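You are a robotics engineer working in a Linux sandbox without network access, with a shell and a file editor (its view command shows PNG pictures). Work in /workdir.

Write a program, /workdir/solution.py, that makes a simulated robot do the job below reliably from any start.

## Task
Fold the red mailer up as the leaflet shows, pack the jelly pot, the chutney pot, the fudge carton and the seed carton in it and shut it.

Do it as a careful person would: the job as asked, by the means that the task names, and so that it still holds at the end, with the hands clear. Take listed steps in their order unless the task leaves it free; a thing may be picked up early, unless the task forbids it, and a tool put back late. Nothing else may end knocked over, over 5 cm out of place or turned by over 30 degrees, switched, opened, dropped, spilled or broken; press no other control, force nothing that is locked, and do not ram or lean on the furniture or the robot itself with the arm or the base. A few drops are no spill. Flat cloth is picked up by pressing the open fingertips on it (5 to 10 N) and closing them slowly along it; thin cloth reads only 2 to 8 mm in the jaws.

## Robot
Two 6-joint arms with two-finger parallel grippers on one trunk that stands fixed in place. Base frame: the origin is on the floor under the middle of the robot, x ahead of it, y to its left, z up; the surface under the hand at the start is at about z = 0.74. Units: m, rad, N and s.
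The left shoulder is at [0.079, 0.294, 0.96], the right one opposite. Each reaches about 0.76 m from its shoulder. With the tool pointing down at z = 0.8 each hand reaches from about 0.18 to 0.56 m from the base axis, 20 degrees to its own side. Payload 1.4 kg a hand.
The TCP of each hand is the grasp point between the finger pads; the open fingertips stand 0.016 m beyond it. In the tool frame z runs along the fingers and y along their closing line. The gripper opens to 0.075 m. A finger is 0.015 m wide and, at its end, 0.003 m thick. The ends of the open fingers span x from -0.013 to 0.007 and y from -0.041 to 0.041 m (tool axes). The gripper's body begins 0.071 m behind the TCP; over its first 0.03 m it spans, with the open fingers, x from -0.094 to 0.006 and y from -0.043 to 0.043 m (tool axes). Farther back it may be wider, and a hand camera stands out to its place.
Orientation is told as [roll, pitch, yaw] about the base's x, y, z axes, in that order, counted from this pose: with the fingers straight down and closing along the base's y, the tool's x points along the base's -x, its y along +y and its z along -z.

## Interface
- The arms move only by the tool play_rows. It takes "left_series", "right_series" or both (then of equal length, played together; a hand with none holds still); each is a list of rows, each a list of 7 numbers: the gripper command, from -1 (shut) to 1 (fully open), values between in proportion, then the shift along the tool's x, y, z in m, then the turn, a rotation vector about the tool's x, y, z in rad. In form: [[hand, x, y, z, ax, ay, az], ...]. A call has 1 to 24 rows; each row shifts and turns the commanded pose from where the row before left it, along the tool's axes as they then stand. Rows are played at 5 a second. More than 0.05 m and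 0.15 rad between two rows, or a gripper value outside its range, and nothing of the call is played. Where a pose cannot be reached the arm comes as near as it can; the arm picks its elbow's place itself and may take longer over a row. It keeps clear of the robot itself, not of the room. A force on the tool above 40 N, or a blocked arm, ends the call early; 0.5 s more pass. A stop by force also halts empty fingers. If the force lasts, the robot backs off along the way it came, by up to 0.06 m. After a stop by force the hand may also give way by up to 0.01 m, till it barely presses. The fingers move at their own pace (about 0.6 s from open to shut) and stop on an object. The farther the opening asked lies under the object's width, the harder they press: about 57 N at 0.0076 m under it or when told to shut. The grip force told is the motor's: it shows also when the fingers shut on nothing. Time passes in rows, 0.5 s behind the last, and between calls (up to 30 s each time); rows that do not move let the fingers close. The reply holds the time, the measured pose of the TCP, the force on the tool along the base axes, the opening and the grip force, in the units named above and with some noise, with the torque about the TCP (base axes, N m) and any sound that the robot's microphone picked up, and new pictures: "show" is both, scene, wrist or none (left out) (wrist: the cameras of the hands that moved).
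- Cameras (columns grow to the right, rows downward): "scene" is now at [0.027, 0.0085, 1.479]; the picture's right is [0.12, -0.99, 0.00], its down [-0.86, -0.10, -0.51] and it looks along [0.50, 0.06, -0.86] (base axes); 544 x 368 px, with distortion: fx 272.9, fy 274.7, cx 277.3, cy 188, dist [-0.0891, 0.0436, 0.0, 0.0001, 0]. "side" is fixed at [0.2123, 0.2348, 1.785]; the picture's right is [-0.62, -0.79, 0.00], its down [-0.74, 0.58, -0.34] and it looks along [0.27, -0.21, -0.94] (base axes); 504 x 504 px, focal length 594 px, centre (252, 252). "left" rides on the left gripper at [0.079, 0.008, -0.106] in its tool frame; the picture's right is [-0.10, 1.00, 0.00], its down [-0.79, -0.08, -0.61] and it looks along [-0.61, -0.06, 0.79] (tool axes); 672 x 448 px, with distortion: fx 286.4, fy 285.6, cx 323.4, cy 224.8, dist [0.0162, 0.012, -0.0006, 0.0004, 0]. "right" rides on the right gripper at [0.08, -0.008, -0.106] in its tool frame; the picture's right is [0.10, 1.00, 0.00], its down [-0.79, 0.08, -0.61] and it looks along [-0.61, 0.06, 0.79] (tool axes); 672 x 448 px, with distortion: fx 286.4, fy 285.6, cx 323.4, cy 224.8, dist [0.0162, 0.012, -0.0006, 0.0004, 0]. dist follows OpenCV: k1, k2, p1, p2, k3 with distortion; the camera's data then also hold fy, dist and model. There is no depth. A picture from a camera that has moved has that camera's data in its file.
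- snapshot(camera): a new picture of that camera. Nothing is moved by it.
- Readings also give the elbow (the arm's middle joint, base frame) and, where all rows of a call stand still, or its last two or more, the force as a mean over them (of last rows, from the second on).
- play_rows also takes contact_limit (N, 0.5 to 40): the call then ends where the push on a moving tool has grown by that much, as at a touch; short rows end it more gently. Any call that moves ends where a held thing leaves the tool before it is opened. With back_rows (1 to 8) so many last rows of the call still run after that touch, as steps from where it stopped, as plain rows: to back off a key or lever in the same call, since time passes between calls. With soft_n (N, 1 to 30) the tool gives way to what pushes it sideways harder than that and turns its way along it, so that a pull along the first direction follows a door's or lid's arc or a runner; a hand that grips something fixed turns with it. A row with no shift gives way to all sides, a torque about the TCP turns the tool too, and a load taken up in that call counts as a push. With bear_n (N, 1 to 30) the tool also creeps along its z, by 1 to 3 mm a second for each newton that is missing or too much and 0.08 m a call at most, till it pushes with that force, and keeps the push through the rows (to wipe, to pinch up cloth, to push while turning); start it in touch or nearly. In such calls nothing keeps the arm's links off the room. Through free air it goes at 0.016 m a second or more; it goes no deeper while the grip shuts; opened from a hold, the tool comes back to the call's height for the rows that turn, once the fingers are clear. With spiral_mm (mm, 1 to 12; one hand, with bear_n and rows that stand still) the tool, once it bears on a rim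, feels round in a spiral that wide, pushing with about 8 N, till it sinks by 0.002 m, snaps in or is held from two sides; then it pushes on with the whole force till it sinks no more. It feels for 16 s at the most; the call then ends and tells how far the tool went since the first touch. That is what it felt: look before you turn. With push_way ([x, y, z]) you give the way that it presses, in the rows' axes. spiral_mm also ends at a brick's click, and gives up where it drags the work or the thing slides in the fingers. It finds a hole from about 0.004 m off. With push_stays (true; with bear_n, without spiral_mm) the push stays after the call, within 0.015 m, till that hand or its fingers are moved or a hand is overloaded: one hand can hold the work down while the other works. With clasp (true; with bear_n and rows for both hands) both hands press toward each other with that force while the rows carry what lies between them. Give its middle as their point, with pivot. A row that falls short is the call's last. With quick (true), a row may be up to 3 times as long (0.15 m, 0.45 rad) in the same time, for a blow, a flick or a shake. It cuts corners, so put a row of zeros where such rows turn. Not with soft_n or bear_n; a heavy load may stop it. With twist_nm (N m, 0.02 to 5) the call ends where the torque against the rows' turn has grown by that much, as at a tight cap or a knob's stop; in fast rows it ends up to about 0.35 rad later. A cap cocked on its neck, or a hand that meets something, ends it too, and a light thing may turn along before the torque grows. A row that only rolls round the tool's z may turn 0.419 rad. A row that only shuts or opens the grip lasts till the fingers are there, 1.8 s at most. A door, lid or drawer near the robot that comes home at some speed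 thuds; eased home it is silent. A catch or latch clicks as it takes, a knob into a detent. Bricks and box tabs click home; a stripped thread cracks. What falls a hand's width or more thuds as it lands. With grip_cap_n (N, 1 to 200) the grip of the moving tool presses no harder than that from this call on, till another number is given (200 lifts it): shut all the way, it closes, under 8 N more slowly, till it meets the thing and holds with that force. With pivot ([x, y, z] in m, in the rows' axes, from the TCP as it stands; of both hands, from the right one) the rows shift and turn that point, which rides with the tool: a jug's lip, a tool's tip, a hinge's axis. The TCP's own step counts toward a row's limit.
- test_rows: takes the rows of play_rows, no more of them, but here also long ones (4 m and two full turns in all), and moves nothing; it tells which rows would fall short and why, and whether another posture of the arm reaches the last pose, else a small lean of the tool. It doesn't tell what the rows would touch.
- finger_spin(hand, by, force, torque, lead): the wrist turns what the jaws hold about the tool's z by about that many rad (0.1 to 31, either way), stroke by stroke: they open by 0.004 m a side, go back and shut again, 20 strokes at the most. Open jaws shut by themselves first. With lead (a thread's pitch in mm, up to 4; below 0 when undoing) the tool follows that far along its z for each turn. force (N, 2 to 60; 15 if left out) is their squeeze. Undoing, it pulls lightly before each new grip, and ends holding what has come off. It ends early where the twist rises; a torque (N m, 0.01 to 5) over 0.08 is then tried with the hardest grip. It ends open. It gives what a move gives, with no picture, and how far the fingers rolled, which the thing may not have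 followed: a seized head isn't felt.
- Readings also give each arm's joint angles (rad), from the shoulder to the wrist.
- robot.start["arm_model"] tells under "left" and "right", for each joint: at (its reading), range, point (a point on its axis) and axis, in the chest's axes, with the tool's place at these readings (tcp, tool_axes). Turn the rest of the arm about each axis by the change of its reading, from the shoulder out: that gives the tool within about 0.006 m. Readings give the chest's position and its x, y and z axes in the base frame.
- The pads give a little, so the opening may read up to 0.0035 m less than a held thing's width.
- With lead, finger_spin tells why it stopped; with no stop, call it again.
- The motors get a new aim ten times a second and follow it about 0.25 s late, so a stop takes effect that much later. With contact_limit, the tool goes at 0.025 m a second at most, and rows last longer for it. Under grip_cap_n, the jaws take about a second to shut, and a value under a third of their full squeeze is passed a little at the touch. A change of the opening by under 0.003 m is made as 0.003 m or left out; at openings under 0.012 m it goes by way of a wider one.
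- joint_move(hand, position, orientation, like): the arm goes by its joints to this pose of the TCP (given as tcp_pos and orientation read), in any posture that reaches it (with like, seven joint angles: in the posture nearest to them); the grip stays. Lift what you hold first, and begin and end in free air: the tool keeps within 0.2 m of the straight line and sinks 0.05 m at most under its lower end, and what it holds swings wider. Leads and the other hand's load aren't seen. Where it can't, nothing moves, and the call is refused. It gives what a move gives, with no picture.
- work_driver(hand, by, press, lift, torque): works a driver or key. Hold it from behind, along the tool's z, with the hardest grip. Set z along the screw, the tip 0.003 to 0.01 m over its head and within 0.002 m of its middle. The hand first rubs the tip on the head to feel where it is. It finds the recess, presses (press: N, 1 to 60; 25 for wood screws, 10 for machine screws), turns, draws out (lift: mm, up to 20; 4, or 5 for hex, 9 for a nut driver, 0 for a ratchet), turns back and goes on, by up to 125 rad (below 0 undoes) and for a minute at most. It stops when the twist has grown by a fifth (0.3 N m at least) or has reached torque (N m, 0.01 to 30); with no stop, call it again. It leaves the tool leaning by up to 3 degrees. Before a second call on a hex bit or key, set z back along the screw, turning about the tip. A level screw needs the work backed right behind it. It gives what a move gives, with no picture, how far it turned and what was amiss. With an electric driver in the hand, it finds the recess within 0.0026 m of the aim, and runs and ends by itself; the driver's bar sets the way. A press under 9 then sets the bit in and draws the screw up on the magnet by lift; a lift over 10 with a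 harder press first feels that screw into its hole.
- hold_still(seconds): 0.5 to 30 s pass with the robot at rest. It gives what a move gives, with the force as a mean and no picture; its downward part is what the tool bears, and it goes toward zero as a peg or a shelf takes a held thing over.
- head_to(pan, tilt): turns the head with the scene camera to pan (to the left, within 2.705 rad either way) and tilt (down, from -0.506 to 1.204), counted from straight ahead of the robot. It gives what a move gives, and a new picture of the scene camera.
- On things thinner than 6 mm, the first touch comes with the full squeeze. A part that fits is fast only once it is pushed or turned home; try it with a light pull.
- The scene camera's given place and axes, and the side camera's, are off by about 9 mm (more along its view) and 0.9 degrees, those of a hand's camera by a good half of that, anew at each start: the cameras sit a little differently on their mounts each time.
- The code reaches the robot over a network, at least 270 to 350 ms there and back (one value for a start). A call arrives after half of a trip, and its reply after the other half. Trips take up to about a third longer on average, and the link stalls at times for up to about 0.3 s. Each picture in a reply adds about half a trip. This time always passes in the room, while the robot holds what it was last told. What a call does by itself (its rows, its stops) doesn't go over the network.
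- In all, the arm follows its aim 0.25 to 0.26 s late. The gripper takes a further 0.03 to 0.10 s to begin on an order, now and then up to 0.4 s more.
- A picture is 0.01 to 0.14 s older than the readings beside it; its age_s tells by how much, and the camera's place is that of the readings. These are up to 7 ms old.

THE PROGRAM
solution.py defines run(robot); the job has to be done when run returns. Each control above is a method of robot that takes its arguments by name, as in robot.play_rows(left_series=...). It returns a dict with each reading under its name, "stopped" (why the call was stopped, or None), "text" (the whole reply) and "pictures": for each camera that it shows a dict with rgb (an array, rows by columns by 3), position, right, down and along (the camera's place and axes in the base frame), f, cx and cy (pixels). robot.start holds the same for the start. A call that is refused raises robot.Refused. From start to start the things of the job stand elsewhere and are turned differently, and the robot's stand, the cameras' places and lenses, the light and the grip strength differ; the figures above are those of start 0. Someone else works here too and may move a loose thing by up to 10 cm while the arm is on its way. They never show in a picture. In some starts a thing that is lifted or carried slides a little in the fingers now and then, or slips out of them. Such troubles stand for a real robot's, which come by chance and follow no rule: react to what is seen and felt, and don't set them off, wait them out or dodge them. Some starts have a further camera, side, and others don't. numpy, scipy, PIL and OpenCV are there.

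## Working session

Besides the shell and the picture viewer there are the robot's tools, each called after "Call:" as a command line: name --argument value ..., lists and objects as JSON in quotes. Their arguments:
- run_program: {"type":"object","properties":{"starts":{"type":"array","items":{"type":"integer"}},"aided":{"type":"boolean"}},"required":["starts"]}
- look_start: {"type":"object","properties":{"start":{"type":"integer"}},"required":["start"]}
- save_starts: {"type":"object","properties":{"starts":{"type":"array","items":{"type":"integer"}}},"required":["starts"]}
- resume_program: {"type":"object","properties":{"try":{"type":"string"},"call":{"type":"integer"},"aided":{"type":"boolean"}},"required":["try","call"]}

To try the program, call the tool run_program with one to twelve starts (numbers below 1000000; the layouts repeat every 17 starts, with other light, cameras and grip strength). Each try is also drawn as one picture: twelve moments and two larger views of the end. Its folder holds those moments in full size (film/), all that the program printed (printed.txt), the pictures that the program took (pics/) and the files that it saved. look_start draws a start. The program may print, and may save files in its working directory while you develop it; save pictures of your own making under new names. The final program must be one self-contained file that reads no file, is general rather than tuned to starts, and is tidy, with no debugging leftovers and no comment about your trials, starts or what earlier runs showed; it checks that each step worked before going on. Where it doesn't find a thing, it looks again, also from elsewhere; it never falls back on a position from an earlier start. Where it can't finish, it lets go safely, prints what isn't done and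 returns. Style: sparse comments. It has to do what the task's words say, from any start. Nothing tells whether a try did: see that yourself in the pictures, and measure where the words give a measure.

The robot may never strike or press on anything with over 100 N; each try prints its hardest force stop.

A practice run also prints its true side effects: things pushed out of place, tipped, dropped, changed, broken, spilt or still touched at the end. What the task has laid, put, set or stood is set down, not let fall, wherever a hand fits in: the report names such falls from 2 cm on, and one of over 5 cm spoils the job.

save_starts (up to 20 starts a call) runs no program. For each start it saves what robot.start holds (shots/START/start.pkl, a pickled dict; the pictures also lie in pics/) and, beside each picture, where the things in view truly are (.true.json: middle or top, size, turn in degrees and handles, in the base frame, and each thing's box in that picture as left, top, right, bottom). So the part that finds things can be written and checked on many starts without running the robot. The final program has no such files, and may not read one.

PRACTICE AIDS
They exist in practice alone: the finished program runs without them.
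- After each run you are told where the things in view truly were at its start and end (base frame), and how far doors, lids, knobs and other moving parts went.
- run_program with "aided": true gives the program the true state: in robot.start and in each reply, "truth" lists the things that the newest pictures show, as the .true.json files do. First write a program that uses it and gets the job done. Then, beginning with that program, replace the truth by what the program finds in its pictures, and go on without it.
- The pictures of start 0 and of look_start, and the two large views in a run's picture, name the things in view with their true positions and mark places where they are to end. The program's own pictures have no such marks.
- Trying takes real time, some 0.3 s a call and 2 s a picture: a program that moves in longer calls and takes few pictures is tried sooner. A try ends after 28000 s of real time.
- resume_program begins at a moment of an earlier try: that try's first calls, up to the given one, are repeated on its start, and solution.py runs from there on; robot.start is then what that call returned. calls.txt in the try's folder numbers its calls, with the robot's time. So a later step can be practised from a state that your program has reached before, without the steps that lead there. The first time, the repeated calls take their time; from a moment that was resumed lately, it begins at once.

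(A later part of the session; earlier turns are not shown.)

```bash
cd /workdir && cat src/job.py src/goods.py
```

```text
OTHER = {'left': 'right', 'right': 'left'}
# The fingertips' x, y toward the hand's side and height; where the fingers come from (0: that side, 90: the robot),
# their tilt, and where the camera points.
ASIDE = (.24, .54, .22, 150, 12, 150)
SURVEY = ((.33, .17, .19, 0, 0, 90), (.42, .2, .17, 20, 15, 0), (.4, .2, .1, 0, 40, 0), (.42, -.02, .11, 10, 45, 0),
          (.38, 0, .1, 20, 15, 10), (.36, .15, .12, 45, 30, 45), (.43, -.03, .12, 70, 35, 70), (.41, .03, .1, 90, 28, 90),
          (.38, .13, .11, 90, 25, 90), (.37, .16, .09, 0, 45, 90), (.44, .14, .1, 10, 25, 60), (.27, .2, .1, 10, 10, 10))


def leaning(out, tilt):
    """The direction of fingers that come from the side `out`, tilted from the vertical."""
    return -out * sd(tilt) - UP * cd(tilt)


def stance(hand, x, y, z, source, tilt, camera):
    out, camera = [vec(-sd(a), SIDE[hand] * cd(a), 0) for a in (source, camera)]
    return tool(vec(x, SIDE[hand] * y, TABLE + z), leaning(out, tilt), camera)


class Job:
    def __init__(self, robot):
        self.robot, self.arms = robot, Arms(robot)
        self.box, self.table, self.goods, self.packed, self.holds = None, None, {}, {}, {}
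        self.known = {'base': 0.}

    def view(self, camera):
        return View(camera, self.robot.snapshot(camera=camera)['pictures'][camera], self.arms)

    def wait(self, seconds):
        self.arms.note(self.robot.hold_still(seconds=seconds))

    def pose(self, tip, along, camera, at=TIP):
        """A hand pose given in the mailer's frame."""
        m = self.box
        return tool(m.world(tip), m.R @ np.asarray(along, float), m.R @ np.asarray(camera, float), at)

    def space(self, hand, gap=None, without=(), load=()):
        a, other = self.arms, OTHER[hand]
        things = {name: good_solid(name, *place) for name, place in self.goods.items()}
        things.update(panel_solids(self.box) if self.box else {})
        solids = [TOP, TRUNK, *NEIGHBOURS] + [solid for name, solid in things.items() if name not in without]
        solids += [leaflet_solid(self.table.foot)] if self.table else []
        solids += arm_solids(other, a.joints(other), a.opening(other)) if other not in without else []
        return Space(hand, a.opening(hand) if gap is None else gap, solids, load)

    def travel(self, hand, pose, **known):
        """Takes the hand to a pose round all that stands in the way. Its fingers close first, or open last."""
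        self.let_go(hand)
        a, carrying = self.arms, 'load' in known
        gap = min(a.gap[hand], pose[2]) if len(pose) > 2 else a.gap[hand]
        corners = self.space(hand, None if carrying else gap, **known).route(a.joints(hand), ik(hand, *pose[:2])[0])
        if corners is None:
            raise Mishap(f'the {hand} hand finds no free way')
        way = [(*p, gap) for p in [a.aim[hand]] * int(gap < a.gap[hand] - .02) + a.swing(hand, *corners)]
        a.move(hand, *way, *[pose] * (3 if len(pose) > 2 and pose[2] > gap + .003 else 1), carrying=carrying)

    def let_go(self, hand, by=.065):
        """Takes a hand off the part of the mailer that it holds, if any."""
        a, part = self.arms, self.holds.pop(hand, None)
        p, R = a.pose(hand)
        if part == 'base':
            a.move(hand, a.raised(hand, .004), a.raised(hand, by), step=.02)
        elif part:
            a.move(hand, (p, R), *[(p, R, .032)] * 2)
            a.move(hand, (p - R[:, 2] * by, R), step=.02, grip_cap_n=200)

    def withdraw(self):
        """Takes the hands back the way they came, a holding hand last, and aside."""
        a = self.arms
        for hand in sorted(SIDE, key=self.holds.__contains__):
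            with suppress(Mishap):
                if hand in self.holds:
                    self.let_go(hand)
                else:
                    a.move(hand, a.raised(hand, .004), *a.trail[hand][::-1], step=.02)
                a.move(hand, *[a.raised(hand, .01)] * 2, grip_cap_n=200)
                a.align(hand)
        self.aside()

    def until(self, done, act, failure, *guesses, tries=3):
        """Repeats a step till it is seen to be done. Guesses: the hinge angles that it should leave, or else might."""
        for left in range(tries, -1, -1):
            try:
                if done():
                    return
                if left:
                    act()
                    if guesses:
                        self.look(*guesses)
            except Mishap as mishap:
                print(f'Trying again: {mishap}')
                print('   at', ' '.join(f'{f.name}:{f.lineno}' for f in __import__('traceback').extract_tb(mishap.__traceback__)[1:]))  #D
                self.withdraw()
                self.look(*guesses, {})
        raise Trouble(failure)

    def views(self):
        near = [hand for hand in SIDE if np.linalg.norm(self.arms.point(hand) - self.box.o) < .4]
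        return [self.view(camera) for camera in ['scene'] + near]

    def look(self, *guesses):
        """Follows the mailer in new pictures. A half raised lid may tip it backward."""
        m = Mailer(self.box.o, self.box.yaw, {**self.box.ang, **self.known})
        guesses = [{name: a for name, a in g.items() if name not in self.known} for g in guesses or [{}]]
        if not self.holds:
            guesses += [{**g, 'base': 32} for g in guesses if 20 < g.get('back', m.ang['back']) < 42]
        self.box = track(m, self.views(), guesses, self.known)

    def approach(self, hand, pose):
        """Travels to pose(), which goes by the mailer, and makes sure that the mailer has not been moved meanwhile."""
        for _ in range(3):
            before = self.box
            self.travel(hand, pose())
            self.look()
            if np.linalg.norm(self.box.o - before.o) < .012:
                return
        raise Mishap('the mailer does not stay in its place')

    def look_at_blank(self):
        views = self.views()
        for guess in (self.box, find_blank(views[0]) or self.box):
            m = fit(guess, views[:1], dict(x=.04, y=.04, yaw=15), (30, 16, 8, 4))
            m = fit(m, views, dict(x=.01, y=.01, yaw=3))
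            print('blank', m.share)  #D
            if m.share > .4:
                self.box = m
                return
        self.aside()
        view = self.overview()
        self.box = fit(self.box, [view], dict(x=.02, y=.02, yaw=4))

    def aside(self, *hands):
        for hand in hands or SIDE:
            for _ in range(3):
                with suppress(Mishap):
                    self.travel(hand, stance(hand, *ASIDE))
                    break
                print('no way aside', hand)  #D
                with suppress(Mishap):
                    self.arms.move(hand, self.arms.raised(hand, .04), step=.015)
            else:
                raise Mishap(f'the {hand} hand cannot get out of the way')

    def overview(self):
        """Finds the flat blank and the table with the head's camera."""
        for pan, tilt in ((0, 1.), (.3, 1.1), (-.3, .85)):
            self.robot.head_to(pan=pan, tilt=tilt)
            view = self.view('scene')
            blank = find_blank(view)
            if blank:
                self.box, self.table = blank, Table(view)
                return view
        raise Trouble('the flat mailer is not to be seen')

    def calibrate(self):
        """Finds the errors of arms and cameras from many views of the flat blank."""
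        self.aside()
        for _ in range(3):
            views, before = [self.overview()], self.box
            for hand in SIDE:
                for place in SURVEY:
                    pose = (*stance(hand, *place), OPEN)
                    if self.space(hand, OPEN).room(pose) > .005:
                        self.travel(hand, pose)
                        views.append(self.view(hand))
                self.aside(hand)
            views.append(self.overview())
            if np.linalg.norm(self.box.o - before.o) > .012 or abs(wrap(self.box.yaw - before.yaw, 180)) > 5:
                continue
            tips = {hand: fingertips([v for v in views if v.name == hand]) for hand in SIDE}
            tips = {hand: px for hand, px in tips.items() if px is not None}
            self.box = fit(self.box, views, dict(x=.03, y=.03, yaw=4), (48, 32, 20, 12, 6, 3), tips)
            for hand in SIDE:
                self.arms.anew(hand)
            if self.box.share > .45:
                self.table = Table(views[-1])
                return
        raise Trouble('the cameras do not agree on where the mailer is')


GRASP = vec(-.002, 0, .008)
# Each good's place in the tray and the tilts of the fingers that can set it there.
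SLOTS_IN_TRAY = {'jelly pot': ((-.046, .028), (35, 38)), 'chutney pot': ((-.046, -.021), (22, 27)),
                 'fudge carton': ((.052, .002), (28, 33, 38)), 'seed carton': ((.003, .002), (28, 33, 38))}


def gripping(name, at, heading, tilt, up=0.):
    """The hand at a good that stands on `at`, its fingers pointing toward heading and its camera back."""
    ahead = vec(cd(heading), sd(heading), 0)
    return tool(at + UP * (.004 + .45 * GOODS[name][0][2] + up), leaning(-ahead, tilt), -ahead, GRASP)


def bearing(hand, at):
    return np.degrees(np.arctan2(at[1] - .3 * SIDE[hand], at[0] - .06))


class Handling(Job):
    def find_goods(self, *wanted):
        """Looks for the goods that are not packed yet, from further places while a wanted one is missing. True if none is."""
        names, self.goods = [name for name in GOODS if name not in self.packed], {}
        looks = [('scene', None)] + [(hand, (x, y, .18, 90, tilt, 90)) for x, y, tilt in ((.36, .42, 5), (.5, .25, 15), (.3, .2, 0)) for hand in SIDE]
        for camera, place in looks:
            if place:
                self.travel(camera, (*stance(camera, *place), OPEN))
            for name, (at, yaw) in find_goods(self.view(camera), self.table, names).items():
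                if all(np.linalg.norm(at - other) > .036 for other, _ in self.goods.values()):
                    self.goods.setdefault(name, (at, yaw))
            if place:
                self.aside(camera)
            if all(name in self.goods for name in wanted or names):
                return True
        return False

    def grips(self, name, tilts, crosswise=False):
        """The ways to grip a good, best first: hand, heading, tilt and the width between the jaws."""
        (at, yaw), (length, width, _), out = self.goods[name], GOODS[name][0], []
        hand = 'left' if at[1] > 0 else 'right'
        radial = bearing(hand, at)
        if 'pot' in name:
            ways = [(radial + turn, width) for turn in range(-105, 106, 15)]
        else:
            ways = [(yaw + turn, length if turn % 180 else width) for turn in range(0, 360, 90 if crosswise else 180)]
        for heading, size in ways:
            space = self.space(hand, min(OPEN, size + .028), without=(name,))
            for tilt in tilts:
                room = space.room(*[gripping(name, at, heading, tilt, up) for up in (.012, .04, .07)])
                if room > .003:
                    out.append((min(room, .012) - 4e-5 * (abs(wrap(heading - radial, 180)) + abs(tilt - 20)) - .3 * (size - width), hand, heading, tilt, size))
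        return [way[1:] for way in sorted(out, reverse=True)]

    def take(self, name, hand, heading, tilt, size):
        """Grips a good and lifts it. Returns where it stood and the hand's heading there."""
        a, (seen, yaw), gap = self.arms, self.goods[name], min(OPEN, size + .028)
        self.travel(hand, (*gripping(name, seen, heading, tilt, .06), gap))
        miss, at, turned = match_good(self.view(hand), name, seen)
        turn = wrap(turned - yaw, 90)
        print(name, 'miss', miss, at - seen, turn, heading, tilt)  #D
        if miss > .35 or abs(turn) > 12 or np.abs(at - seen).max() > .017:
            raise Mishap(f'the {name} is no longer where it was')

        def over(up, gap):
            return (*gripping(name, at, heading + turn, tilt, up), gap)

        a.move(hand, over(.045, gap))
        a.settle(hand)
        a.move(hand, *[over(up, gap) for up in (.032, .02, .011, .005, .001, 0)])
        a.move(hand, *[over(0, 0)] * 3, grip_cap_n=14)
        a.trail[hand] = [over(.06, gap)]
        say(self, 'gripped', [hand])  #D
        if abs(a.opening(hand) - size) > .006:
            raise Mishap(f'the {name} is not in the fingers')
        a.move(hand, *[over(.03, 0)] * 2, step=.015, carrying=True)
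        del self.goods[name]
        return at, heading + turn

    def set_down(self, name, hand, tilt, size, at, heading, high):
        """Carries the held good to that high over `at`, lowers it and lets go."""
        a, (length, width, height) = self.arms, GOODS[name][0]
        p, R = gripping(name, np.zeros(3), 0, tilt)
        load = [(vec(x * (length + width - size), y * size, z * height) / 2 - p) @ R for x in (-1, 0, 1) for y in (-1, 0, 1) for z in (0, 2)]

        def over(up):
            return gripping(name, at, heading, tilt, up)

        self.travel(hand, over(high), load=load)
        a.settle(hand, carrying=True)
        a.move(hand, *map(over, (high, .022, .013, .007, .002, -.002, -.002)), step=.015, carrying=True)
        say(self, 'down', [hand])  #D
        if a.opening(hand) < size - .012:
            raise Mishap(f'the {name} has slipped out')
        if a.pose(hand)[0][2] > over(.022)[0][2]:
            raise Mishap(f'the {name} does not go down')
        above = (*a.raised(hand, max(high + .005, .05)), size + .009)
        a.trail[hand] = [above]
        a.move(hand, a.pose(hand), *[(*a.pose(hand), size + .009)] * 3)
        a.move(hand, above, step=.025, grip_cap_n=200)

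    def carry(self, name, way, place, high):
        """Takes a good to place(), a point and a heading. If that fails, it is put back."""
        a, (hand, _, tilt, size) = self.arms, way
        origin = self.take(name, *way)
        try:
            self.set_down(name, hand, tilt, size, *place(), high)
        except Mishap:
            if a.gap[hand] == 0 and a.opening(hand) > size - .012:
                a.move(hand, a.raised(hand, .004), *a.trail[hand][:1], step=.02)
                self.set_down(name, hand, tilt, size, *origin, .03)
            raise

    def in_the_way(self, at, margin=0.):
        return (at[0] < .66 and abs(at[1]) < .42 + margin) or np.linalg.norm(at - self.box.o) < .33 + margin

    def parking(self, name, hand, tilt, size):
        """A free place at the side, and the hand's heading there."""
        start, width, out = self.goods[name][0], GOODS[name][0][1], []
        space = self.space(hand, size + .009, without=(name,))
        for x in np.arange(.3, .56, .025):
            for y in np.arange(.45, .58, .025):
                at = vec(x, y * SIDE[hand], TABLE)
                free = min([.11] + [np.linalg.norm(at - other) for n, (other, _) in self.goods.items() if n != name])
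                if self.table.holds(at, .055) and not self.in_the_way(at, .025) and free > .085:
                    for turn in (0, -25, 25) if size == width else (-90, 90, -65, 65):
                        heading = bearing(hand, at) + turn
                        cost = np.linalg.norm(at - (.4, .46 * SIDE[hand], TABLE)) + .2 * np.linalg.norm(at - start) - 2 * free + 1e-3 * abs(turn)
                        out.append((cost, at, heading))
        for _, at, heading in sorted(out, key=lambda o: o[0]):
            if space.room(*[gripping(name, at, heading, tilt, up) for up in (.012, .05)]) > .006:
                return at, heading
        return None

    def park(self, *names):
        """Moves one of these goods to the side, where it is easy to take again."""
        for name in names:
            for tilts in ((10, 20, 30, 40, 0, -30), (44, -40), (48, -50)):
                for way in self.grips(name, tilts, crosswise=True):
                    place = self.parking(name, way[0], *way[2:])
                    if place:
                        self.carry(name, way, lambda: place, .03)
                        self.aside(way[0])
                        return
        raise Trouble(f'the {names[0]} cannot be gripped where it is')

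    def make_room(self):
        def crowding():
            return sorted((name for name, (at, _) in self.goods.items() if self.in_the_way(at)), key=lambda n: -abs(self.goods[n][0][1]))

        def clear():
            self.look_at_blank()
            if not self.find_goods():
                raise Mishap('not to be seen: ' + ', '.join(name for name in GOODS if name not in self.goods))
            return not crowding()

        self.until(clear, lambda: self.park(*crowding()), 'the goods cannot be moved out of the way', tries=10)
```

```bash
cd /workdir && cat src/pack.py src/lid.py src/main.py src/debug.py
```

```text
class Packing(Walls):
    def check_tray(self, hand, name):
        """Counts a good as packed if the hand's camera shows one more label in the tray."""
        (slot, _), view, cell = SLOTS_IN_TRAY[name], self.view(hand), .002
        grid = np.stack(np.broadcast_arrays(np.arange(-.09, .09, cell)[:, None], np.arange(-.056, .056, cell), CARD + GOODS[name][0][2]), -1)
        px = view.project(self.box.world(grid))
        pale = (redness(view.sample(px)) < RED) & view.sees(px)
        spots = grid[cv2.erode(pale.astype(np.uint8), np.ones((8, 8)), borderValue=0) > 0][:, :2]
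        for other in self.packed.values():
            spots = spots[np.linalg.norm(spots - other, axis=1) > .036]
        if len(spots) > 8:
            nearest = spots[np.linalg.norm(spots - slot, axis=1).argmin()]
            self.packed[name] = spots[np.linalg.norm(spots - nearest, axis=1) < .025].mean(0)
        print(name, 'packed', len(spots), self.packed.get(name), self.box.local(self.robot.true(self.robot.T[name]['centre'])) if name in self.robot.T else '')  #D

    def pack(self, name):
        slot, tilts = SLOTS_IN_TRAY[name]
        hand = 'left' if slot[0] < 0 else 'right'

        def place():
            self.look()
            return self.box.world((*slot, CARD)), self.box.yaw + 90

        if not self.find_goods(name) or (np.abs(self.box.local(self.goods[name][0])[:2]) < (.1, .056)).all():
            self.travel(hand, (*gripping(name, self.box.world((slot[0], -.01, CARD)), self.box.yaw + 90, 28, .11), .05))
        elif ways := self.grips(name, tilts):
            hand = ways[0][0]
            self.carry(name, ways[0], place, .085)
        else:
            return self.park(name)
        self.check_tray(hand, name)
        self.aside(hand)

    def pack_all(self):
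        self.face_robot(.011)
        self.aside()
        for name in SLOTS_IN_TRAY:
            self.until(lambda: name in self.packed, lambda: self.pack(name), f'the {name} is not packed', tries=6)


def coming(s, azimuth, tilt):
    """Fingers and camera of a hand that comes from the mailer's side s (azimuth 0) or from its front (90)."""
    out = s * U * cd(azimuth) - V * sd(azimuth)
    return leaning(out, tilt), out


# A stroke at a wing: its angle, and the azimuth that the fingers come from.
WING = ((-24, -12), (0, -14), (25, -9), (50, 4), (75, 20), (100, 37), (125, 52), (152, 66))


class Closing(Packing):
    def tuck_grip(self, hand, lid=0, tuck=0, out=0., down=0):
        s, _ = side_of(hand)
        along = vec(-s * sd(38), -cd(38), 0)
        tip, _ = self.on_panel('tuck', (s * .028, .256, CARD / 2), lid=lid, tuck=tuck)
        along = rx(90 + max(lid + tuck, 4 * (lid < 0))) @ along
        return self.pushing(hand, self.pose(tip - along * out, along, s * U), tip, vec(0, sd(lid) * .8, -1) * down)

    def hold_tuck(self, hand):
        """Takes the lid by its tuck flap and holds it upright."""
        a = self.arms

        def grip(out=0.):
            return self.tuck_grip(hand, self.box.ang['lid'], self.box.ang['tuck'], out)

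        if self.holds.get(hand) == 'tuck':
            return
        if self.holds.get(OTHER[hand]) == 'tuck':
            self.aside(OTHER[hand])
            self.look(dict(lid=-10))
        self.approach(hand, lambda: (*grip(.05), .05))
        a.move(hand, grip(.047))
        a.settle(hand)
        a.move(hand, grip(), step=.02)
        self.holds[hand] = 'tuck'
        a.move(hand, *[(*grip(), gap) for gap in (.012, .012, 0, 0, 0)], self.tuck_grip(hand, down=5), step=.02)
        self.look(dict(lid=0, tuck=0))
        say(self, 'tuck held', [hand])  #D
        self.check_hold(hand)

    def wing(self, hand):
        a, (s, letter) = self.arms, side_of(hand)
        name = 'wing' + letter
        self.hold_tuck(OTHER[hand])
        stages = [(angle, *coming(s, azimuth, 50)) for angle, azimuth in from_behind(WING, self.box.ang[name])]

        def beside(stage, r):
            return self.at_flap(hand, name, (s * (.092 + r), .183), *stage)

        self.travel(hand, beside(stages[0], .066))
        a.move(hand, beside(stages[0], .037))
        a.settle(hand)
        self.bend(hand, name, (s * .129, .183), 3.2, stages[1:], 5)
        a.move(hand, beside((55, *coming(s, 8, 50)), .05), beside((50, *coming(s, 5, 50)), .1), step=.02)

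    def turn_tuck(self, hand='right'):
        """Turns the held tuck flap over; the lid leans back to add to what the wrist can turn."""
        a = self.arms
        self.hold_tuck(hand)
        self.hold_front(OTHER[hand])
        for lid, tuck in ((0, 30), (-8, 65), (-22, 97), (-35, 112), (-45, 124)):
            a.move(hand, self.tuck_grip(hand, lid, tuck, down=2))
            say(self, f'turn {lid} {tuck}', [hand])  #D
        self.wait(6)
        a.move(hand, *[self.tuck_grip(hand, lid, tuck, down=1) for lid, tuck in ((-30, 105), (-10, 84), (3, 74))])
        say(self, 'back', [hand])  #D
        self.let_go(hand, .05)

    def fork(self, hand, lid, tuck, inward=0., closing=0., wider=0., up=0., r=.035):
        """The open hand with its front fingertip on the tuck flap and its rear one on the lid."""
        s, pitch = side_of(hand)[0], .55 * max(lid, 0)
        tip = self.on_panel('tuck', (s * .02, .232 + r, -.001), tuck=tuck, lid=lid)[0] + UP * up
        gap = (r * sd(tuck) + .003) / cd(lid - pitch) + wider
        pose = self.pose(tip + rx(pitch) @ V * gap / 2, rx(pitch) @ slant(s, 35, 0), s * U)
        return self.pushing(hand, (*pose, gap), tip, rx(lid) @ (-inward * UP - closing * V))

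    def on_lid(self, hand, z, force=0., u=.05):
        s, _ = side_of(hand)
        return self.finger(hand, vec(s * u, -.02, z), *coming(s, 15, 45), -UP * force)

    def shut(self, hand='right'):
        a, other = self.arms, OTHER[hand]

        def over(up):
            return self.fork(hand, self.box.ang['lid'], self.box.ang['tuck'], up=up, r=.04, wider=.016)

        self.travel(other, self.on_lid(other, .13, u=.17))
        self.approach(hand, lambda: over(.04))
        a.move(hand, over(.012))
        a.settle(hand)
        a.move(hand, over(0), step=.01)
        for x in ((0, 85, 2.5, 0, .016), (0, 100, 4.5, 0, .016), (0, 112, 6.5, 0, .016), (0, 112, 6.5), (15, 112, 5, 1), (32, 112, 4, 1.5),
                  (48, 112, 3, 2), (60, 112, 2.5, 2), (70, 110, 2, 2.2), (78, 103, 2, 2.5)):
            a.move(hand, *[self.fork(hand, *x)] * 2, step=.01)
            say(self, f'fork {x}', [hand])  #D
        a.move(other, self.on_lid(other, .115), self.on_lid(other, .08, 3), step=.015)
        say(self, 'over')  #D
        p, R = a.pose(hand)
        a.move(hand, (p - R[:, 2] * .01, R), (p - R[:, 2] * .08, R), step=.012)
        say(self, 'out')  #D
        for z, f in ((.07, 4), (.061, 5), (.061, 10)):
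            a.move(other, *[self.on_lid(other, z, f)] * 2, step=.01)
            say(self, f'press {f}', [other])  #D
        self.wait(4)
        a.move(other, self.on_lid(other, .065), self.on_lid(other, .13), step=.015)
        self.aside()

    def fold_lid_flaps(self):
        for hand in ('right', 'left'):
            name = 'wing' + side_of(hand)[1]
            self.fold(name, 84, lambda: self.wing(hand), {name: 92})
        self.fold('tuck', 60, self.turn_tuck, dict(lid=0, tuck=68))

    def shut_lid(self):
        self.until(lambda: self.box.ang['lid'] > 84, self.shut, 'the lid does not stay shut', dict(lid=90, tuck=90), dict(lid=53, tuck=60), tries=1)


def run(robot):
    job = Closing(robot)
    steps = [('find the mailer', job.calibrate), ('move the goods out of the way', job.make_room),
             ('bring the blank into place', job.drag), ('raise the front and back walls', job.end_walls),
             ('turn the ears in', job.ears), ('fold the side walls', job.side_walls), ('pack the goods', job.pack_all),
             ('fold the wings and the tuck flap', job.fold_lid_flaps), ('shut the lid', job.shut_lid)]
    for k, (_, step) in enumerate(steps):
        try:
            step()
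        except Exception as trouble:
            with suppress(Exception):
                job.withdraw()
            print(f'Stopped: {trouble}. Not done: ' + '; '.join(what for what, _ in steps[k:]) + '.')
            return
    print('The mailer is folded, packed and shut.')


import time, pickle, os, traceback, glob
np.set_printoptions(precision=3, suppress=True, linewidth=200)
STD = ('t:', 'left_', 'right_', 'chest', 'head', 'left joints', 'right joints', 'stops so far')
TRUE_NAME = {'front': 'front wall', 'back': 'back wall', 'lid': 'lid', 'tuck': 'tuck flap'}
for _n, _s in (('R', 'right'), ('L', 'left')):
    for _a, _b in (('fear', 'front ear'), ('bear', 'back ear'), ('outer', 'outer wall'), ('top', 'wall top'), ('inner', 'inner wall'), ('wing', 'lid wing')):
        TRUE_NAME[_a + _n] = _s + ' ' + _b
_print, AGAIN, SPY = print, [], []


def print(*a, show=False):
    """Details go to log.txt; only headlines to the reply."""
    with open('log.txt', 'a') as f: _print(*a, file=f)
    if show: _print(*a)
    if str(a[0]).startswith('Trying'): AGAIN.append(SPY[0].n)


def _plain(v):
    if isinstance(v, (Mailer, Table)): return (type(v).__name__, v.__dict__)
    return v


class Spy:
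    """Wraps the robot: logs replies and keeps the truth."""
    def __init__(s, robot):
        s._r = robot; s.start = robot.start; s.Refused = robot.Refused; s.T = {}; s.n = 0; s.t = 0; s.job = None; s.told = {}; s.gauge = (np.eye(3), np.zeros(3), 0); s.fresh = set(); s.wrong = []
        s.note(robot.start, 'start'); SPY.append(s)
    def note(s, r, name):
        for t in r.get('truth') or []: s.T[t['name']] = t; s.fresh.add(t['name'])
        s.t = r.get('t', s.t)
        r = dict(r); r['text'] = r.get('text', '')[:400] if r.get('stopped') else ''; r.pop('arm_model', None)
        with open('log.pkl', 'ab') as f: pickle.dump(dict(n=s.n, call=name, r=r), f)
        if s.job: s.keep()
    def keep(s, **more):
        a = s.job.arms; keep = {k: _plain(v) for k, v in s.job.__dict__.items() if k not in ('robot', 'arms')}
        d = dict(t=s.t, n=s.n, arms=(a.aim, a.sent, a.lead, a.gap), trail=a.trail, clicks=a.clicks, T=s.T, job=keep, off=OFF, gauge=s.gauge, **more)
        with open('state.pkl', 'ab') as f: pickle.dump(d, f)
        if 'mark' in more:
            with open(f"mark_{s.t:.1f}.pkl", 'wb') as f: pickle.dump({**d, 'tcp': [a.now[h + '_tcp_pos'] for h in SIDE]}, f)
    def __getattr__(s, name):
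        f = getattr(s._r, name)
        def g(**kw):
            r = f(**kw); s.n += 1; s.note(r, name)
            if name in ('play_rows', 'hold_still'):
                extra = [l[:150] for l in r['text'].split('\n') if l and not l.startswith(STD)]
                if extra: print(f'  >>#{s.n}', extra)
            return r
        return g
    def ang(s):
        return {k: s.T['red mailer ' + v]['now'] for k, v in TRUE_NAME.items() if 'red mailer ' + v in s.T}
    def true(s, p): return s.gauge[0] @ np.asarray(p, float) + s.gauge[1]
    def mailer(s):
        t = s.T['red mailer']; yaw = t['yaw'] + s.gauge[2]; tilt = t['tilt'] if t['tilt'] > 6 else 0
        o = s.true(vec(*t['centre'][:2], TABLE)) - rz(yaw) @ V * .059 * (1 - cd(tilt))
        return Mailer(o, yaw, {**s.ang(), 'base': tilt})
    def set_gauge(s, m):
        if 'red mailer' in s.T:
            t = s.T['red mailer']; d = wrap(m.yaw - t['yaw'], 180); s.gauge = (rz(d), m.o - rz(d) @ vec(*t['centre'][:2], TABLE), d)
    def angles(s):
        new = {k: a for k, a in s.ang().items() if abs(a - s.told.get(k, 0)) > 1.4}; s.told.update(new)
        return ' '.join(f"{k}={a:.0f}" for k, a in new.items())


def say(job, tag='', hands=SIDE, at=TIP, show=False):
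    s, a, m = job.robot, job.arms, job.box
    o = f'#{s.n} {tag} '
    for h in hands:
        o += f"{h[0]}{np.round(m.local(a.point(h, at)) * 1e3).astype(int)} F{np.round(m.R.T @ a.push(h), 1)} g{a.opening(h) * 1e3:.0f} "
    if 'red mailer' in s.T:
        t = s.T['red mailer']
        o += f"| M{np.round(m.local(s.true(t['centre'])) * 1e3).astype(int)} y{wrap(t['yaw'] + s.gauge[2] - m.yaw, 180):.0f} t{t['tilt']} | {s.angles()}"
    print(o, show=show)


def begin(cls, robot):
    """When resumed: takes up the state that the earlier try had at that moment."""
    j = cls(Spy(robot)); j.robot.job = j; t = robot.start['t']
    if t > .3:
        names = [f for dt in (0, .1, -.1) for pat in ('marks/*', 'runs/*/mark') for f in sorted(glob.glob(f'/workdir/{pat}_{t + dt:.1f}.pkl'))[::-1]]
        ds = [pickle.load(open(f, 'rb')) for f in names]
        d = next(d for d in ds if np.abs(np.array(d['tcp']) - [robot.start[h + '_tcp_pos'] for h in SIDE]).max() < .002)
        j.arms.trail, j.arms.clicks = d['trail'], d['clicks']
        j.arms.aim, j.arms.sent, j.arms.lead, j.arms.gap = d['arms']; j.robot.T = {**d['T'], **j.robot.T}; j.robot.gauge = d['gauge']; j.robot.n = d['n']; j.resumed = d['mark']
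        for c in OFF: OFF[c][:] = d['off'][c]
        for k, v in d['job'].items():
            if isinstance(v, tuple) and v and isinstance(v[0], str) and v[0] in ('Mailer', 'Table'):
                o = object.__new__(globals()[v[0]]); o.__dict__.update(v[1]); v = o
            if k != 'resumed': setattr(j, k, v)
        if d.get('synthetic'):
            j.arms = Arms(j.robot); j.box = j.robot.mailer()
        j.robot.angles()
    return j


def stages(j, steps, upto=None):
    """Runs (name, function) steps, from the resumed one on; marks a moment to resume at before each."""
    names = [n for n, _ in steps]; t0 = time.time(); heads = []
    try:
        for name, f in steps[names.index(j.resumed) if getattr(j, 'resumed', None) else 0:]:
            j.wait(.5); j.robot.keep(mark=name); heads.append(f'{name}@{j.robot.n}'); print('==', heads[-1])
            f()
            if name == upto: break
    except Exception as e:
        print(traceback.format_exc()); heads.append(f'FAILED #{j.robot.n} {e!r}')
    print(' '.join(heads), f'| again {AGAIN} wrong {j.robot.wrong} t {j.robot.t:.0f} real {time.time() - t0:.0f}', ' '.join(f'{k}={a:.0f}' for k, a in j.robot.ang().items() if abs(a) > 2), show=True)


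class Truthful:
    """Runs the tracker, logs its errors and, with FALLBACK, replaces what is badly wrong by the truth."""
    def look(s, *guesses):
        prior = s.box; r = s.robot; r.fresh = set(); t0 = time.process_time()
        super().look(*guesses)
        free, *others = guesses or [{}]
        if 'red mailer' not in r.T:
            r.keep(look=free, others=others, truth=_plain(s.box), prior=_plain(prior), fresh=set())
            print(f"  look#{r.n} share {s.box.share:.2f}", s.box.o[:2], f'{s.box.yaw:.1f}', ' '.join(f'{k}={a:.0f}' for k, a in s.box.ang.items() if abs(a - prior.ang[k]) > 3)); return
        T, m = r.mailer(), s.box
        fresh = {k for k, v in TRUE_NAME.items() if 'red mailer ' + v in r.fresh} | {'base'}
        r.keep(look=free, others=others, truth=_plain(T), prior=_plain(prior), fresh=fresh)
        d, y = T.local(m.o) * 1e3, wrap(m.yaw - T.yaw, 180)
        bad = {k: m.ang[k] - T.ang[k] for k in fresh if abs(m.ang[k] - T.ang[k]) > 6}
        wrong = [k for k, e in bad.items() if abs(e) > 16 and k[:3] not in ('top', 'inn')]; lost = np.abs(d).max() > 7 or abs(y) > 4
        print(f"  look#{r.n} d[{d[0]:.0f} {d[1]:.0f}] y{y:.1f} sh{m.share:.2f} {time.process_time() - t0:.0f}s", ' '.join(f'{k}={T.ang[k]:.0f}{e:+.0f}' for k, e in bad.items()), 'WRONG' * bool(wrong or lost))
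        if wrong or lost:
            r.wrong.append(r.n)
            if FALLBACK: s.box = Mailer(*((T.o, T.yaw) if lost else (m.o, m.yaw)), {**m.ang, **{k: T.ang[k] for k in (fresh if lost else bad)}})
FALLBACK = True
```

```bash
cd /workdir && cat src/drag.py src/fold.py
```

```text
def _blank_depth(cell=.002):
    mask = np.zeros((260, 260), np.uint8)
    for *_, poly in PANELS.values():
        cv2.fillPoly(mask, [np.round((poly + (.26, .16)) / cell).astype(np.int32)], 1)
    return cv2.distanceTransform(mask, cv2.DIST_L2, 5) * cell


DEPTH = _blank_depth()


def depth_on_blank(uv):
    i = np.clip(np.round((uv[..., :2] + (.26, .16)) / .002).astype(int), 0, 259)
    return DEPTH[i[..., 1], i[..., 0]]


def pressing(hand, tip):
    out = vec(tip[0] - .06, tip[1] - .3 * SIDE[hand], 0)
    far = np.clip((np.linalg.norm(out) - .4) / .15, 0, 1)
    return tool(tip, vec(0, -.25 * SIDE[hand], -1) + .5 * far * unit(out), -U)


class Dragging(Handling):
    def overlap(self, m):
        """How far a flat blank would reach into the leaflet."""
        rim = m.world(EDGE_AT)
        return (rim[:, 0] - self.table.far(rim[:, 1])).max()

    def strokes(self, shift, turn):
        """Two fingertip paths that drag the blank by shift and turn; the tips slip, so they go twice as far."""
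        m, n = self.box, 6
        grid = np.array([(u, v, 0) for u in np.arange(-.21, .22, .02) for v in np.arange(-.1, .28, .02)])
        path = [m.world(grid[depth_on_blank(grid) > .012])]
        ok = np.ones(len(path[0]), bool)
        for i in range(n):
            o = m.o + shift * i / n
            path.append((path[-1] - o) @ rz(2 * turn / n).T + o + 2 * shift / n)
            after = Mailer(m.o + shift * (i + 1) / n, m.yaw + turn * (i + 1) / n)
            ok &= depth_on_blank(after.local(path[-1])) > .015
        path = np.array(path)
        ok &= self.table.holds(path, .02).all(0) & (np.linalg.norm(path[-1] - path[0], axis=1) < .2)
        can = {}
        for hand in SIDE:
            space = self.space(hand, 0, without=(*NAMES, OTHER[hand]))
            can[hand] = path[:, [k for k in np.flatnonzero(ok) if (path[:, k, 1] * SIDE[hand]).min() > -.15 and
                                 space.room(*[pressing(hand, p + UP * .03) for p in path[::3, k]]) > .012]]
            if not can[hand].size:
                return None
        d = can['left'][:, :, None] - can['right'][:, None]
        apart = np.linalg.norm(d, axis=3).min(0)
        centre = np.linalg.norm((can['left'][0, :, None] + can['right'][0, None]) / 2 - m.world((0, .05, 0)), axis=2)
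        score = np.where((d[..., 1].min(0) > .12) & (apart > .17), np.minimum(apart, .26) - .5 * centre, -1)
        i, j = np.unravel_index(score.argmax(), score.shape)
        return None if score[i, j] < 0 else {'left': can['left'][:, i], 'right': can['right'][:, j]}

    def drag_toward(self, goal):
        a, m = self.arms, self.box
        shift, turn = goal.o - m.o, wrap(goal.yaw - m.yaw, 180)
        say(self, f'drag {shift} {turn:.0f}', [])  #D
        for part in (1, .75, .55, .4, .3, .2, .12):
            over = max(self.overlap(m.moved(*shift[:2] * part * f, turn * part * f)) + .008 for f in (.5, .75, 1))
            step = shift * part - U * max(0, 1.5 * over)
            paths = self.strokes(step, turn * part)
            if paths:
                break
        else:
            raise Trouble('no way to drag the blank')
        a.play({h: a.swing(h, ik(h, *pressing(h, p[0] + UP * .05))[0]) + [(*pressing(h, p[0] + UP * .03), 0)] * 2 for h, p in paths.items()})
        ways = {h: [pressing(h, q - UP * .009) for q in (*p[:-1], p[-1] + .012 * unit(p[-1] - p[-2]))] + [pressing(h, p[-1] + UP * .07)]
                for h, p in paths.items()}
        try:
            a.play(ways, step=.015)
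            self.box = m.moved(*step[:2], turn * part)
        except Mishap:
            a.play({h: [a.raised(h, .07)] for h in SIDE}, step=.015)

    def drag(self):
        """Drags the flat blank to the middle, with its lid toward the left or the right."""
        yaw = 0 if abs(wrap(self.box.yaw, 180)) < 90 else 180
        goal = Mailer((.395, -.02 * cd(yaw), TABLE), yaw)
        goal = goal.moved(x=min(0, -self.overlap(goal) - .01))

        def there():
            self.look_at_blank()
            return np.linalg.norm(goal.o - self.box.o) < .012 and abs(wrap(yaw - self.box.yaw, 180)) < 4

        self.until(there, lambda: self.drag_toward(goal), 'the blank does not come into place', tries=16)


def behind(out, hinge, r, angle, off=0.):
    """A point at r from a hinge of the base, off behind a wall that stands at this angle."""
    return out * (hinge + r * cd(angle) + off * sd(angle)) + UP * (CARD / 2 + r * sd(angle) - off * cd(angle))


class Folding(Dragging):
    """Raises the front and back walls while the blank lies crosswise."""

    def crosswise(self):
        """The hand at the front wall, the hand at the lid, and the way to the robot in the mailer's frame."""
        return ('right', 'left', -U) if cd(self.box.yaw) > 0 else ('left', 'right', U)

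    def pad(self, out, side, tip, tilt, gap=.07, forward=0, finger=1):
        """The open hand with its outer (1) or inner (-1) fingertip at tip."""
        along = leaning(out, tilt) * cd(forward) - side * sd(forward)
        return (*self.pose(tip + finger * (UP * sd(tilt) - out * cd(tilt)) * gap / 2, along, side), gap)

    def pushing(self, hand, pose, tip, force):
        """The command for a pose in which the hand pushes at tip with that force, both in the mailer's frame."""
        return (*loaded(hand, *pose[:2], self.box.world(tip), self.box.R @ force), *pose[2:])

    def finger(self, hand, tip, along, camera, force=0 * U):
        return self.pushing(hand, (*self.pose(tip, along, camera), 0), tip, force)

    def press(self, hand, tip, along, camera, force=17, high=.04):
        """Holds the mailer down with a shut hand."""
        a = self.arms
        self.approach(hand, lambda: self.finger(hand, tip + UP * high, along, camera))
        a.move(hand, self.pose(tip + UP * (high - .025), along, camera))
        a.settle(hand)
        self.holds[hand] = 'base'
        a.move(hand, self.pose(tip, along, camera), self.finger(hand, tip, along, camera, -UP * force), step=.01)
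        say(self, 'press', [hand])  #D

    def on_panel(self, name, point, **angles):
        """Where a point of the flat blank is with hinges at these angles, and its panel's turn."""
        R, shift = frames({**self.box.ang, **self.known, **angles})[name]
        return R @ np.asarray(point, float) + shift, R

    def at_flap(self, hand, name, at, angle, along, camera):
        """The shut hand behind the point `at` of a flap that stands at this angle."""
        return self.finger(hand, self.on_panel(name, (*at, -.0035), **{name: angle})[0], along, camera)

    def push_flap(self, hand, name, at, force, stages, harder=0.):
        """Folds a flap through stages (angle, fingers, camera) with about that force, and that much harder at the end.
        It pushes more where the hand falls behind."""
        a, m, extra = self.arms, self.box, np.zeros(3)
        for k, (angle, *turn) in enumerate(stages + stages[-1:] * (2 if harder else 1)):
            tip, R = self.on_panel(name, (*at, -.0035), **{name: angle})
            bent = np.clip((angle - m.ang[name]) / (12 + max(0, m.ang[name]) / 2), 0, 1)
            a.move(hand, self.finger(hand, tip, *turn, R[:, 2] * (force * bent + harder * (k >= len(stages))) + extra), step=.012)
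            say(self, f'{name} {angle:.0f} {np.round(tip * 1e3)}', [hand])  #D
            extra += .8 * a.lacking(hand, m.world(tip)) @ m.R * (bent > 0)
            extra *= min(1, (force + 1.5) / (np.linalg.norm(extra) + 1e-9))

    def bend(self, hand, name, at, force, stages, seconds, harder=0.):
        """Overfolds a flap, lets the crease take a set, and backs off as the flap springs back."""
        self.push_flap(hand, name, at, force, stages, harder)
        self.wait(seconds)
        say(self, 'held', [hand])  #D
        self.arms.move(hand, *[self.at_flap(hand, name, at, *stage) for stage in stages[::-1] if stage[0] > stages[-1][0] / 2 - 22], step=.02)

    def fold(self, name, least, act, expected):
        self.until(lambda: self.box.ang[name] > least, act, f'the fold "{name}" does not stay', expected)

    def prise(self):
        """Lifts the lid by friction on its far edge till its creases keep it off the table. True if it held."""
        a, (_, hand, near) = self.arms, self.crosswise()

        def at(beyond, angle, up, along=0., down=0.):
            tip = behind(V, .059, .2255 + beyond, angle, CARD / 2) + UP * up
            return self.pushing(hand, self.pad(V, near, tip, 11 - 1.2 * angle), tip, -along * (V * cd(angle) + UP * sd(angle)) - down * UP)

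        self.travel(hand, at(.012, 0, .04))
        a.move(hand, at(.012, 0, .012))
        a.settle(hand)
        a.move(hand, *[at(.012, 0, 0, down=3)] * 2, step=.006)
        floor = self.box.local(a.point(hand))[2] - .035 * sd(11)
        a.move(hand, at(-.012, 0, floor, down=3.2), at(-.005, 0, floor, along=6, down=3.2), step=.006)
        say(self, 'push', [hand])  #D
        a.move(hand, *[at(-.005, x, 0, along=6) for x in np.linspace(0, 32, 9)], step=.012)
        say(self, 'up', [hand])  #D
        self.wait(3)
        held = a.push(hand) @ self.box.R @ V < -2.5
        a.move(hand, at(.025, 32, 0), step=.02)
        self.look(dict(lid=6 if held else 1))
        say(self, 'prised', [hand])  #D
        return held

    def raise_lid(self):
        a, (f, b, near) = self.arms, self.crosswise()
        self.press(f, vec(0, -.025, CARD), leaning(-V, 47), near)
        self.look()
        if not any(self.prise() for _ in range(4)):
            raise Mishap('the lid does not come off the table')
        self.travel(b, self.pad(V, near, V * .31 + UP * .04, 48))
        a.move(b, self.pad(V, near, V * .303 + UP * .012, 48))
        a.settle(b)
        a.move(b, *[self.pad(V, near, vec(0, v, .004), 48) for v in (.303, .25)], step=.008)
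        say(self, 'under', [b])  #D
        arc = [self.pad(V, near, behind(V, .059, .19, x, .003), min(48, 98 - .8 * x)) for x in range(10, 91, 10)]
        a.move(b, *arc, step=.025)
        self.wait(4)
        say(self, 'raised', [b])  #D
        a.move(b, *arc[:3:-1], self.pad(V, near, behind(V, .059, .26, 45), 45), step=.025)
        self.let_go(f, .03)

    def see_saw(self):
        """Tips the blank by its lid to get a finger under the front wall."""
        a, (f, b, near) = self.arms, self.crosswise()

        def on_lid(angle):
            return self.finger(b, behind(V, .059, .15, angle, -.005), leaning(V, 25) - .2 * near, near)

        def low(v, z):
            return self.finger(f, near * .022 + vec(0, v, z), leaning(-V, 55), near)

        self.travel(f, low(-.15, .03))
        a.move(f, low(-.15, .012))
        self.travel(b, on_lid(self.box.ang['back'] + 40))
        a.move(b, *[on_lid(x) for x in (60, 45, 30, 15)], step=.015)
        say(self, 'tipped')  #D
        a.move(f, low(-.085, .008), step=.015)
        a.move(b, *[on_lid(x) for x in (30, 50, 75)], step=.015)
        self.look(dict(front=28))

    def front_wall(self):
        a, (f, b, near) = self.arms, self.crosswise()
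        turn, u = (leaning(-V, 55), near), .022 * near[0]
        if self.box.ang['front'] < 30:
            self.see_saw()
        else:
            self.travel(f, self.at_flap(f, 'front', (u, -.14), 20, *turn))
        self.press(b, vec(u, .005, CARD), leaning(V, 25) - .15 * near, near, high=.06)
        self.look(dict(front=max(30, self.box.ang['front'])))
        if self.box.ang['front'] < 12:
            raise Mishap('the finger is not under the front wall')
        a.move(f, self.at_flap(f, 'front', (u, -.104), 18, *turn), step=.012)
        self.bend(f, 'front', (u, -.104), 5.3, [(x, *turn) for x in (35, 52, 69, 86, 103, 121, 138, 152)], 15, harder=4)
        a.move(f, self.at_flap(f, 'front', (u, -.15), 40, *turn))
        self.let_go(b, .09)

    def behind_lid(self, *angles):
        return [(x, leaning(V, np.clip(125 - .8 * x, 15, 55)), self.crosswise()[2]) for x in angles]

    def under_lid(self, r, angle):
        return self.at_flap(self.crosswise()[1], 'back', (0, .059 + r), *self.behind_lid(angle)[0])

    def raise_back_wall(self):
        a, (f, b, near) = self.arms, self.crosswise()
        self.travel(b, self.under_lid(.265, 9))
        a.move(b, self.under_lid(.26, 5.5), step=.01)
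        a.settle(b)
        a.move(b, *[self.under_lid(*x) for x in ((.255, 4), (.245, 3.7), (.23, 4), (.2, 5), (.2, 20), (.2, 38))], step=.02)
        self.look()
        self.press(f, vec(0, .01, CARD), leaning(-V, 25) - .15 * near, near, 14, .06)
        self.look()
        a.move(b, *[self.under_lid(*x) for x in ((.2, 43), (.2, 58), (.195, 72), (.14, 72), (.1, 70))], step=.02)
        say(self, 'under', [b])  #D
        self.bend(b, 'back', (0, .149), 2.4, self.behind_lid(78, 92, 104), 3)
        a.move(b, self.under_lid(.1, 55), self.under_lid(.11, 35), step=.02)
        self.let_go(f, .08)

    def back_wall(self):
        """Overfolds the back wall, with the other hand as a stop at the front."""
        a, (f, b, near) = self.arms, self.crosswise()

        def block(v, z, force=0):
            return self.finger(f, near * .022 + vec(0, v, z), leaning(-V, 55), near, -UP * force)

        self.travel(b, self.under_lid(.11, 35))
        self.approach(f, lambda: block(-.095, .02))
        a.move(f, block(-.066, .01))
        a.settle(f)
        a.move(f, block(-.066, .002), block(-.066, .002, 6), step=.008)
        say(self, 'block')  #D
        self.bend(b, 'back', (0, .117), 3.8, self.behind_lid(55, 72, 89, 106, 126, 148), 15)
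        a.play({b: [self.under_lid(.11, 50)], f: [block(-.07, .012), block(-.12, .04)]})

    def end_walls(self):
        self.fold('back', 26, self.raise_lid, dict(back=33, lid=10))
        self.fold('front', 80, self.front_wall, dict(front=87, fearL=-14, fearR=-14))
        self.fold('back', 43, self.raise_back_wall, dict(back=50))
        self.fold('back', 77, self.back_wall, dict(back=83, lid=8))
```

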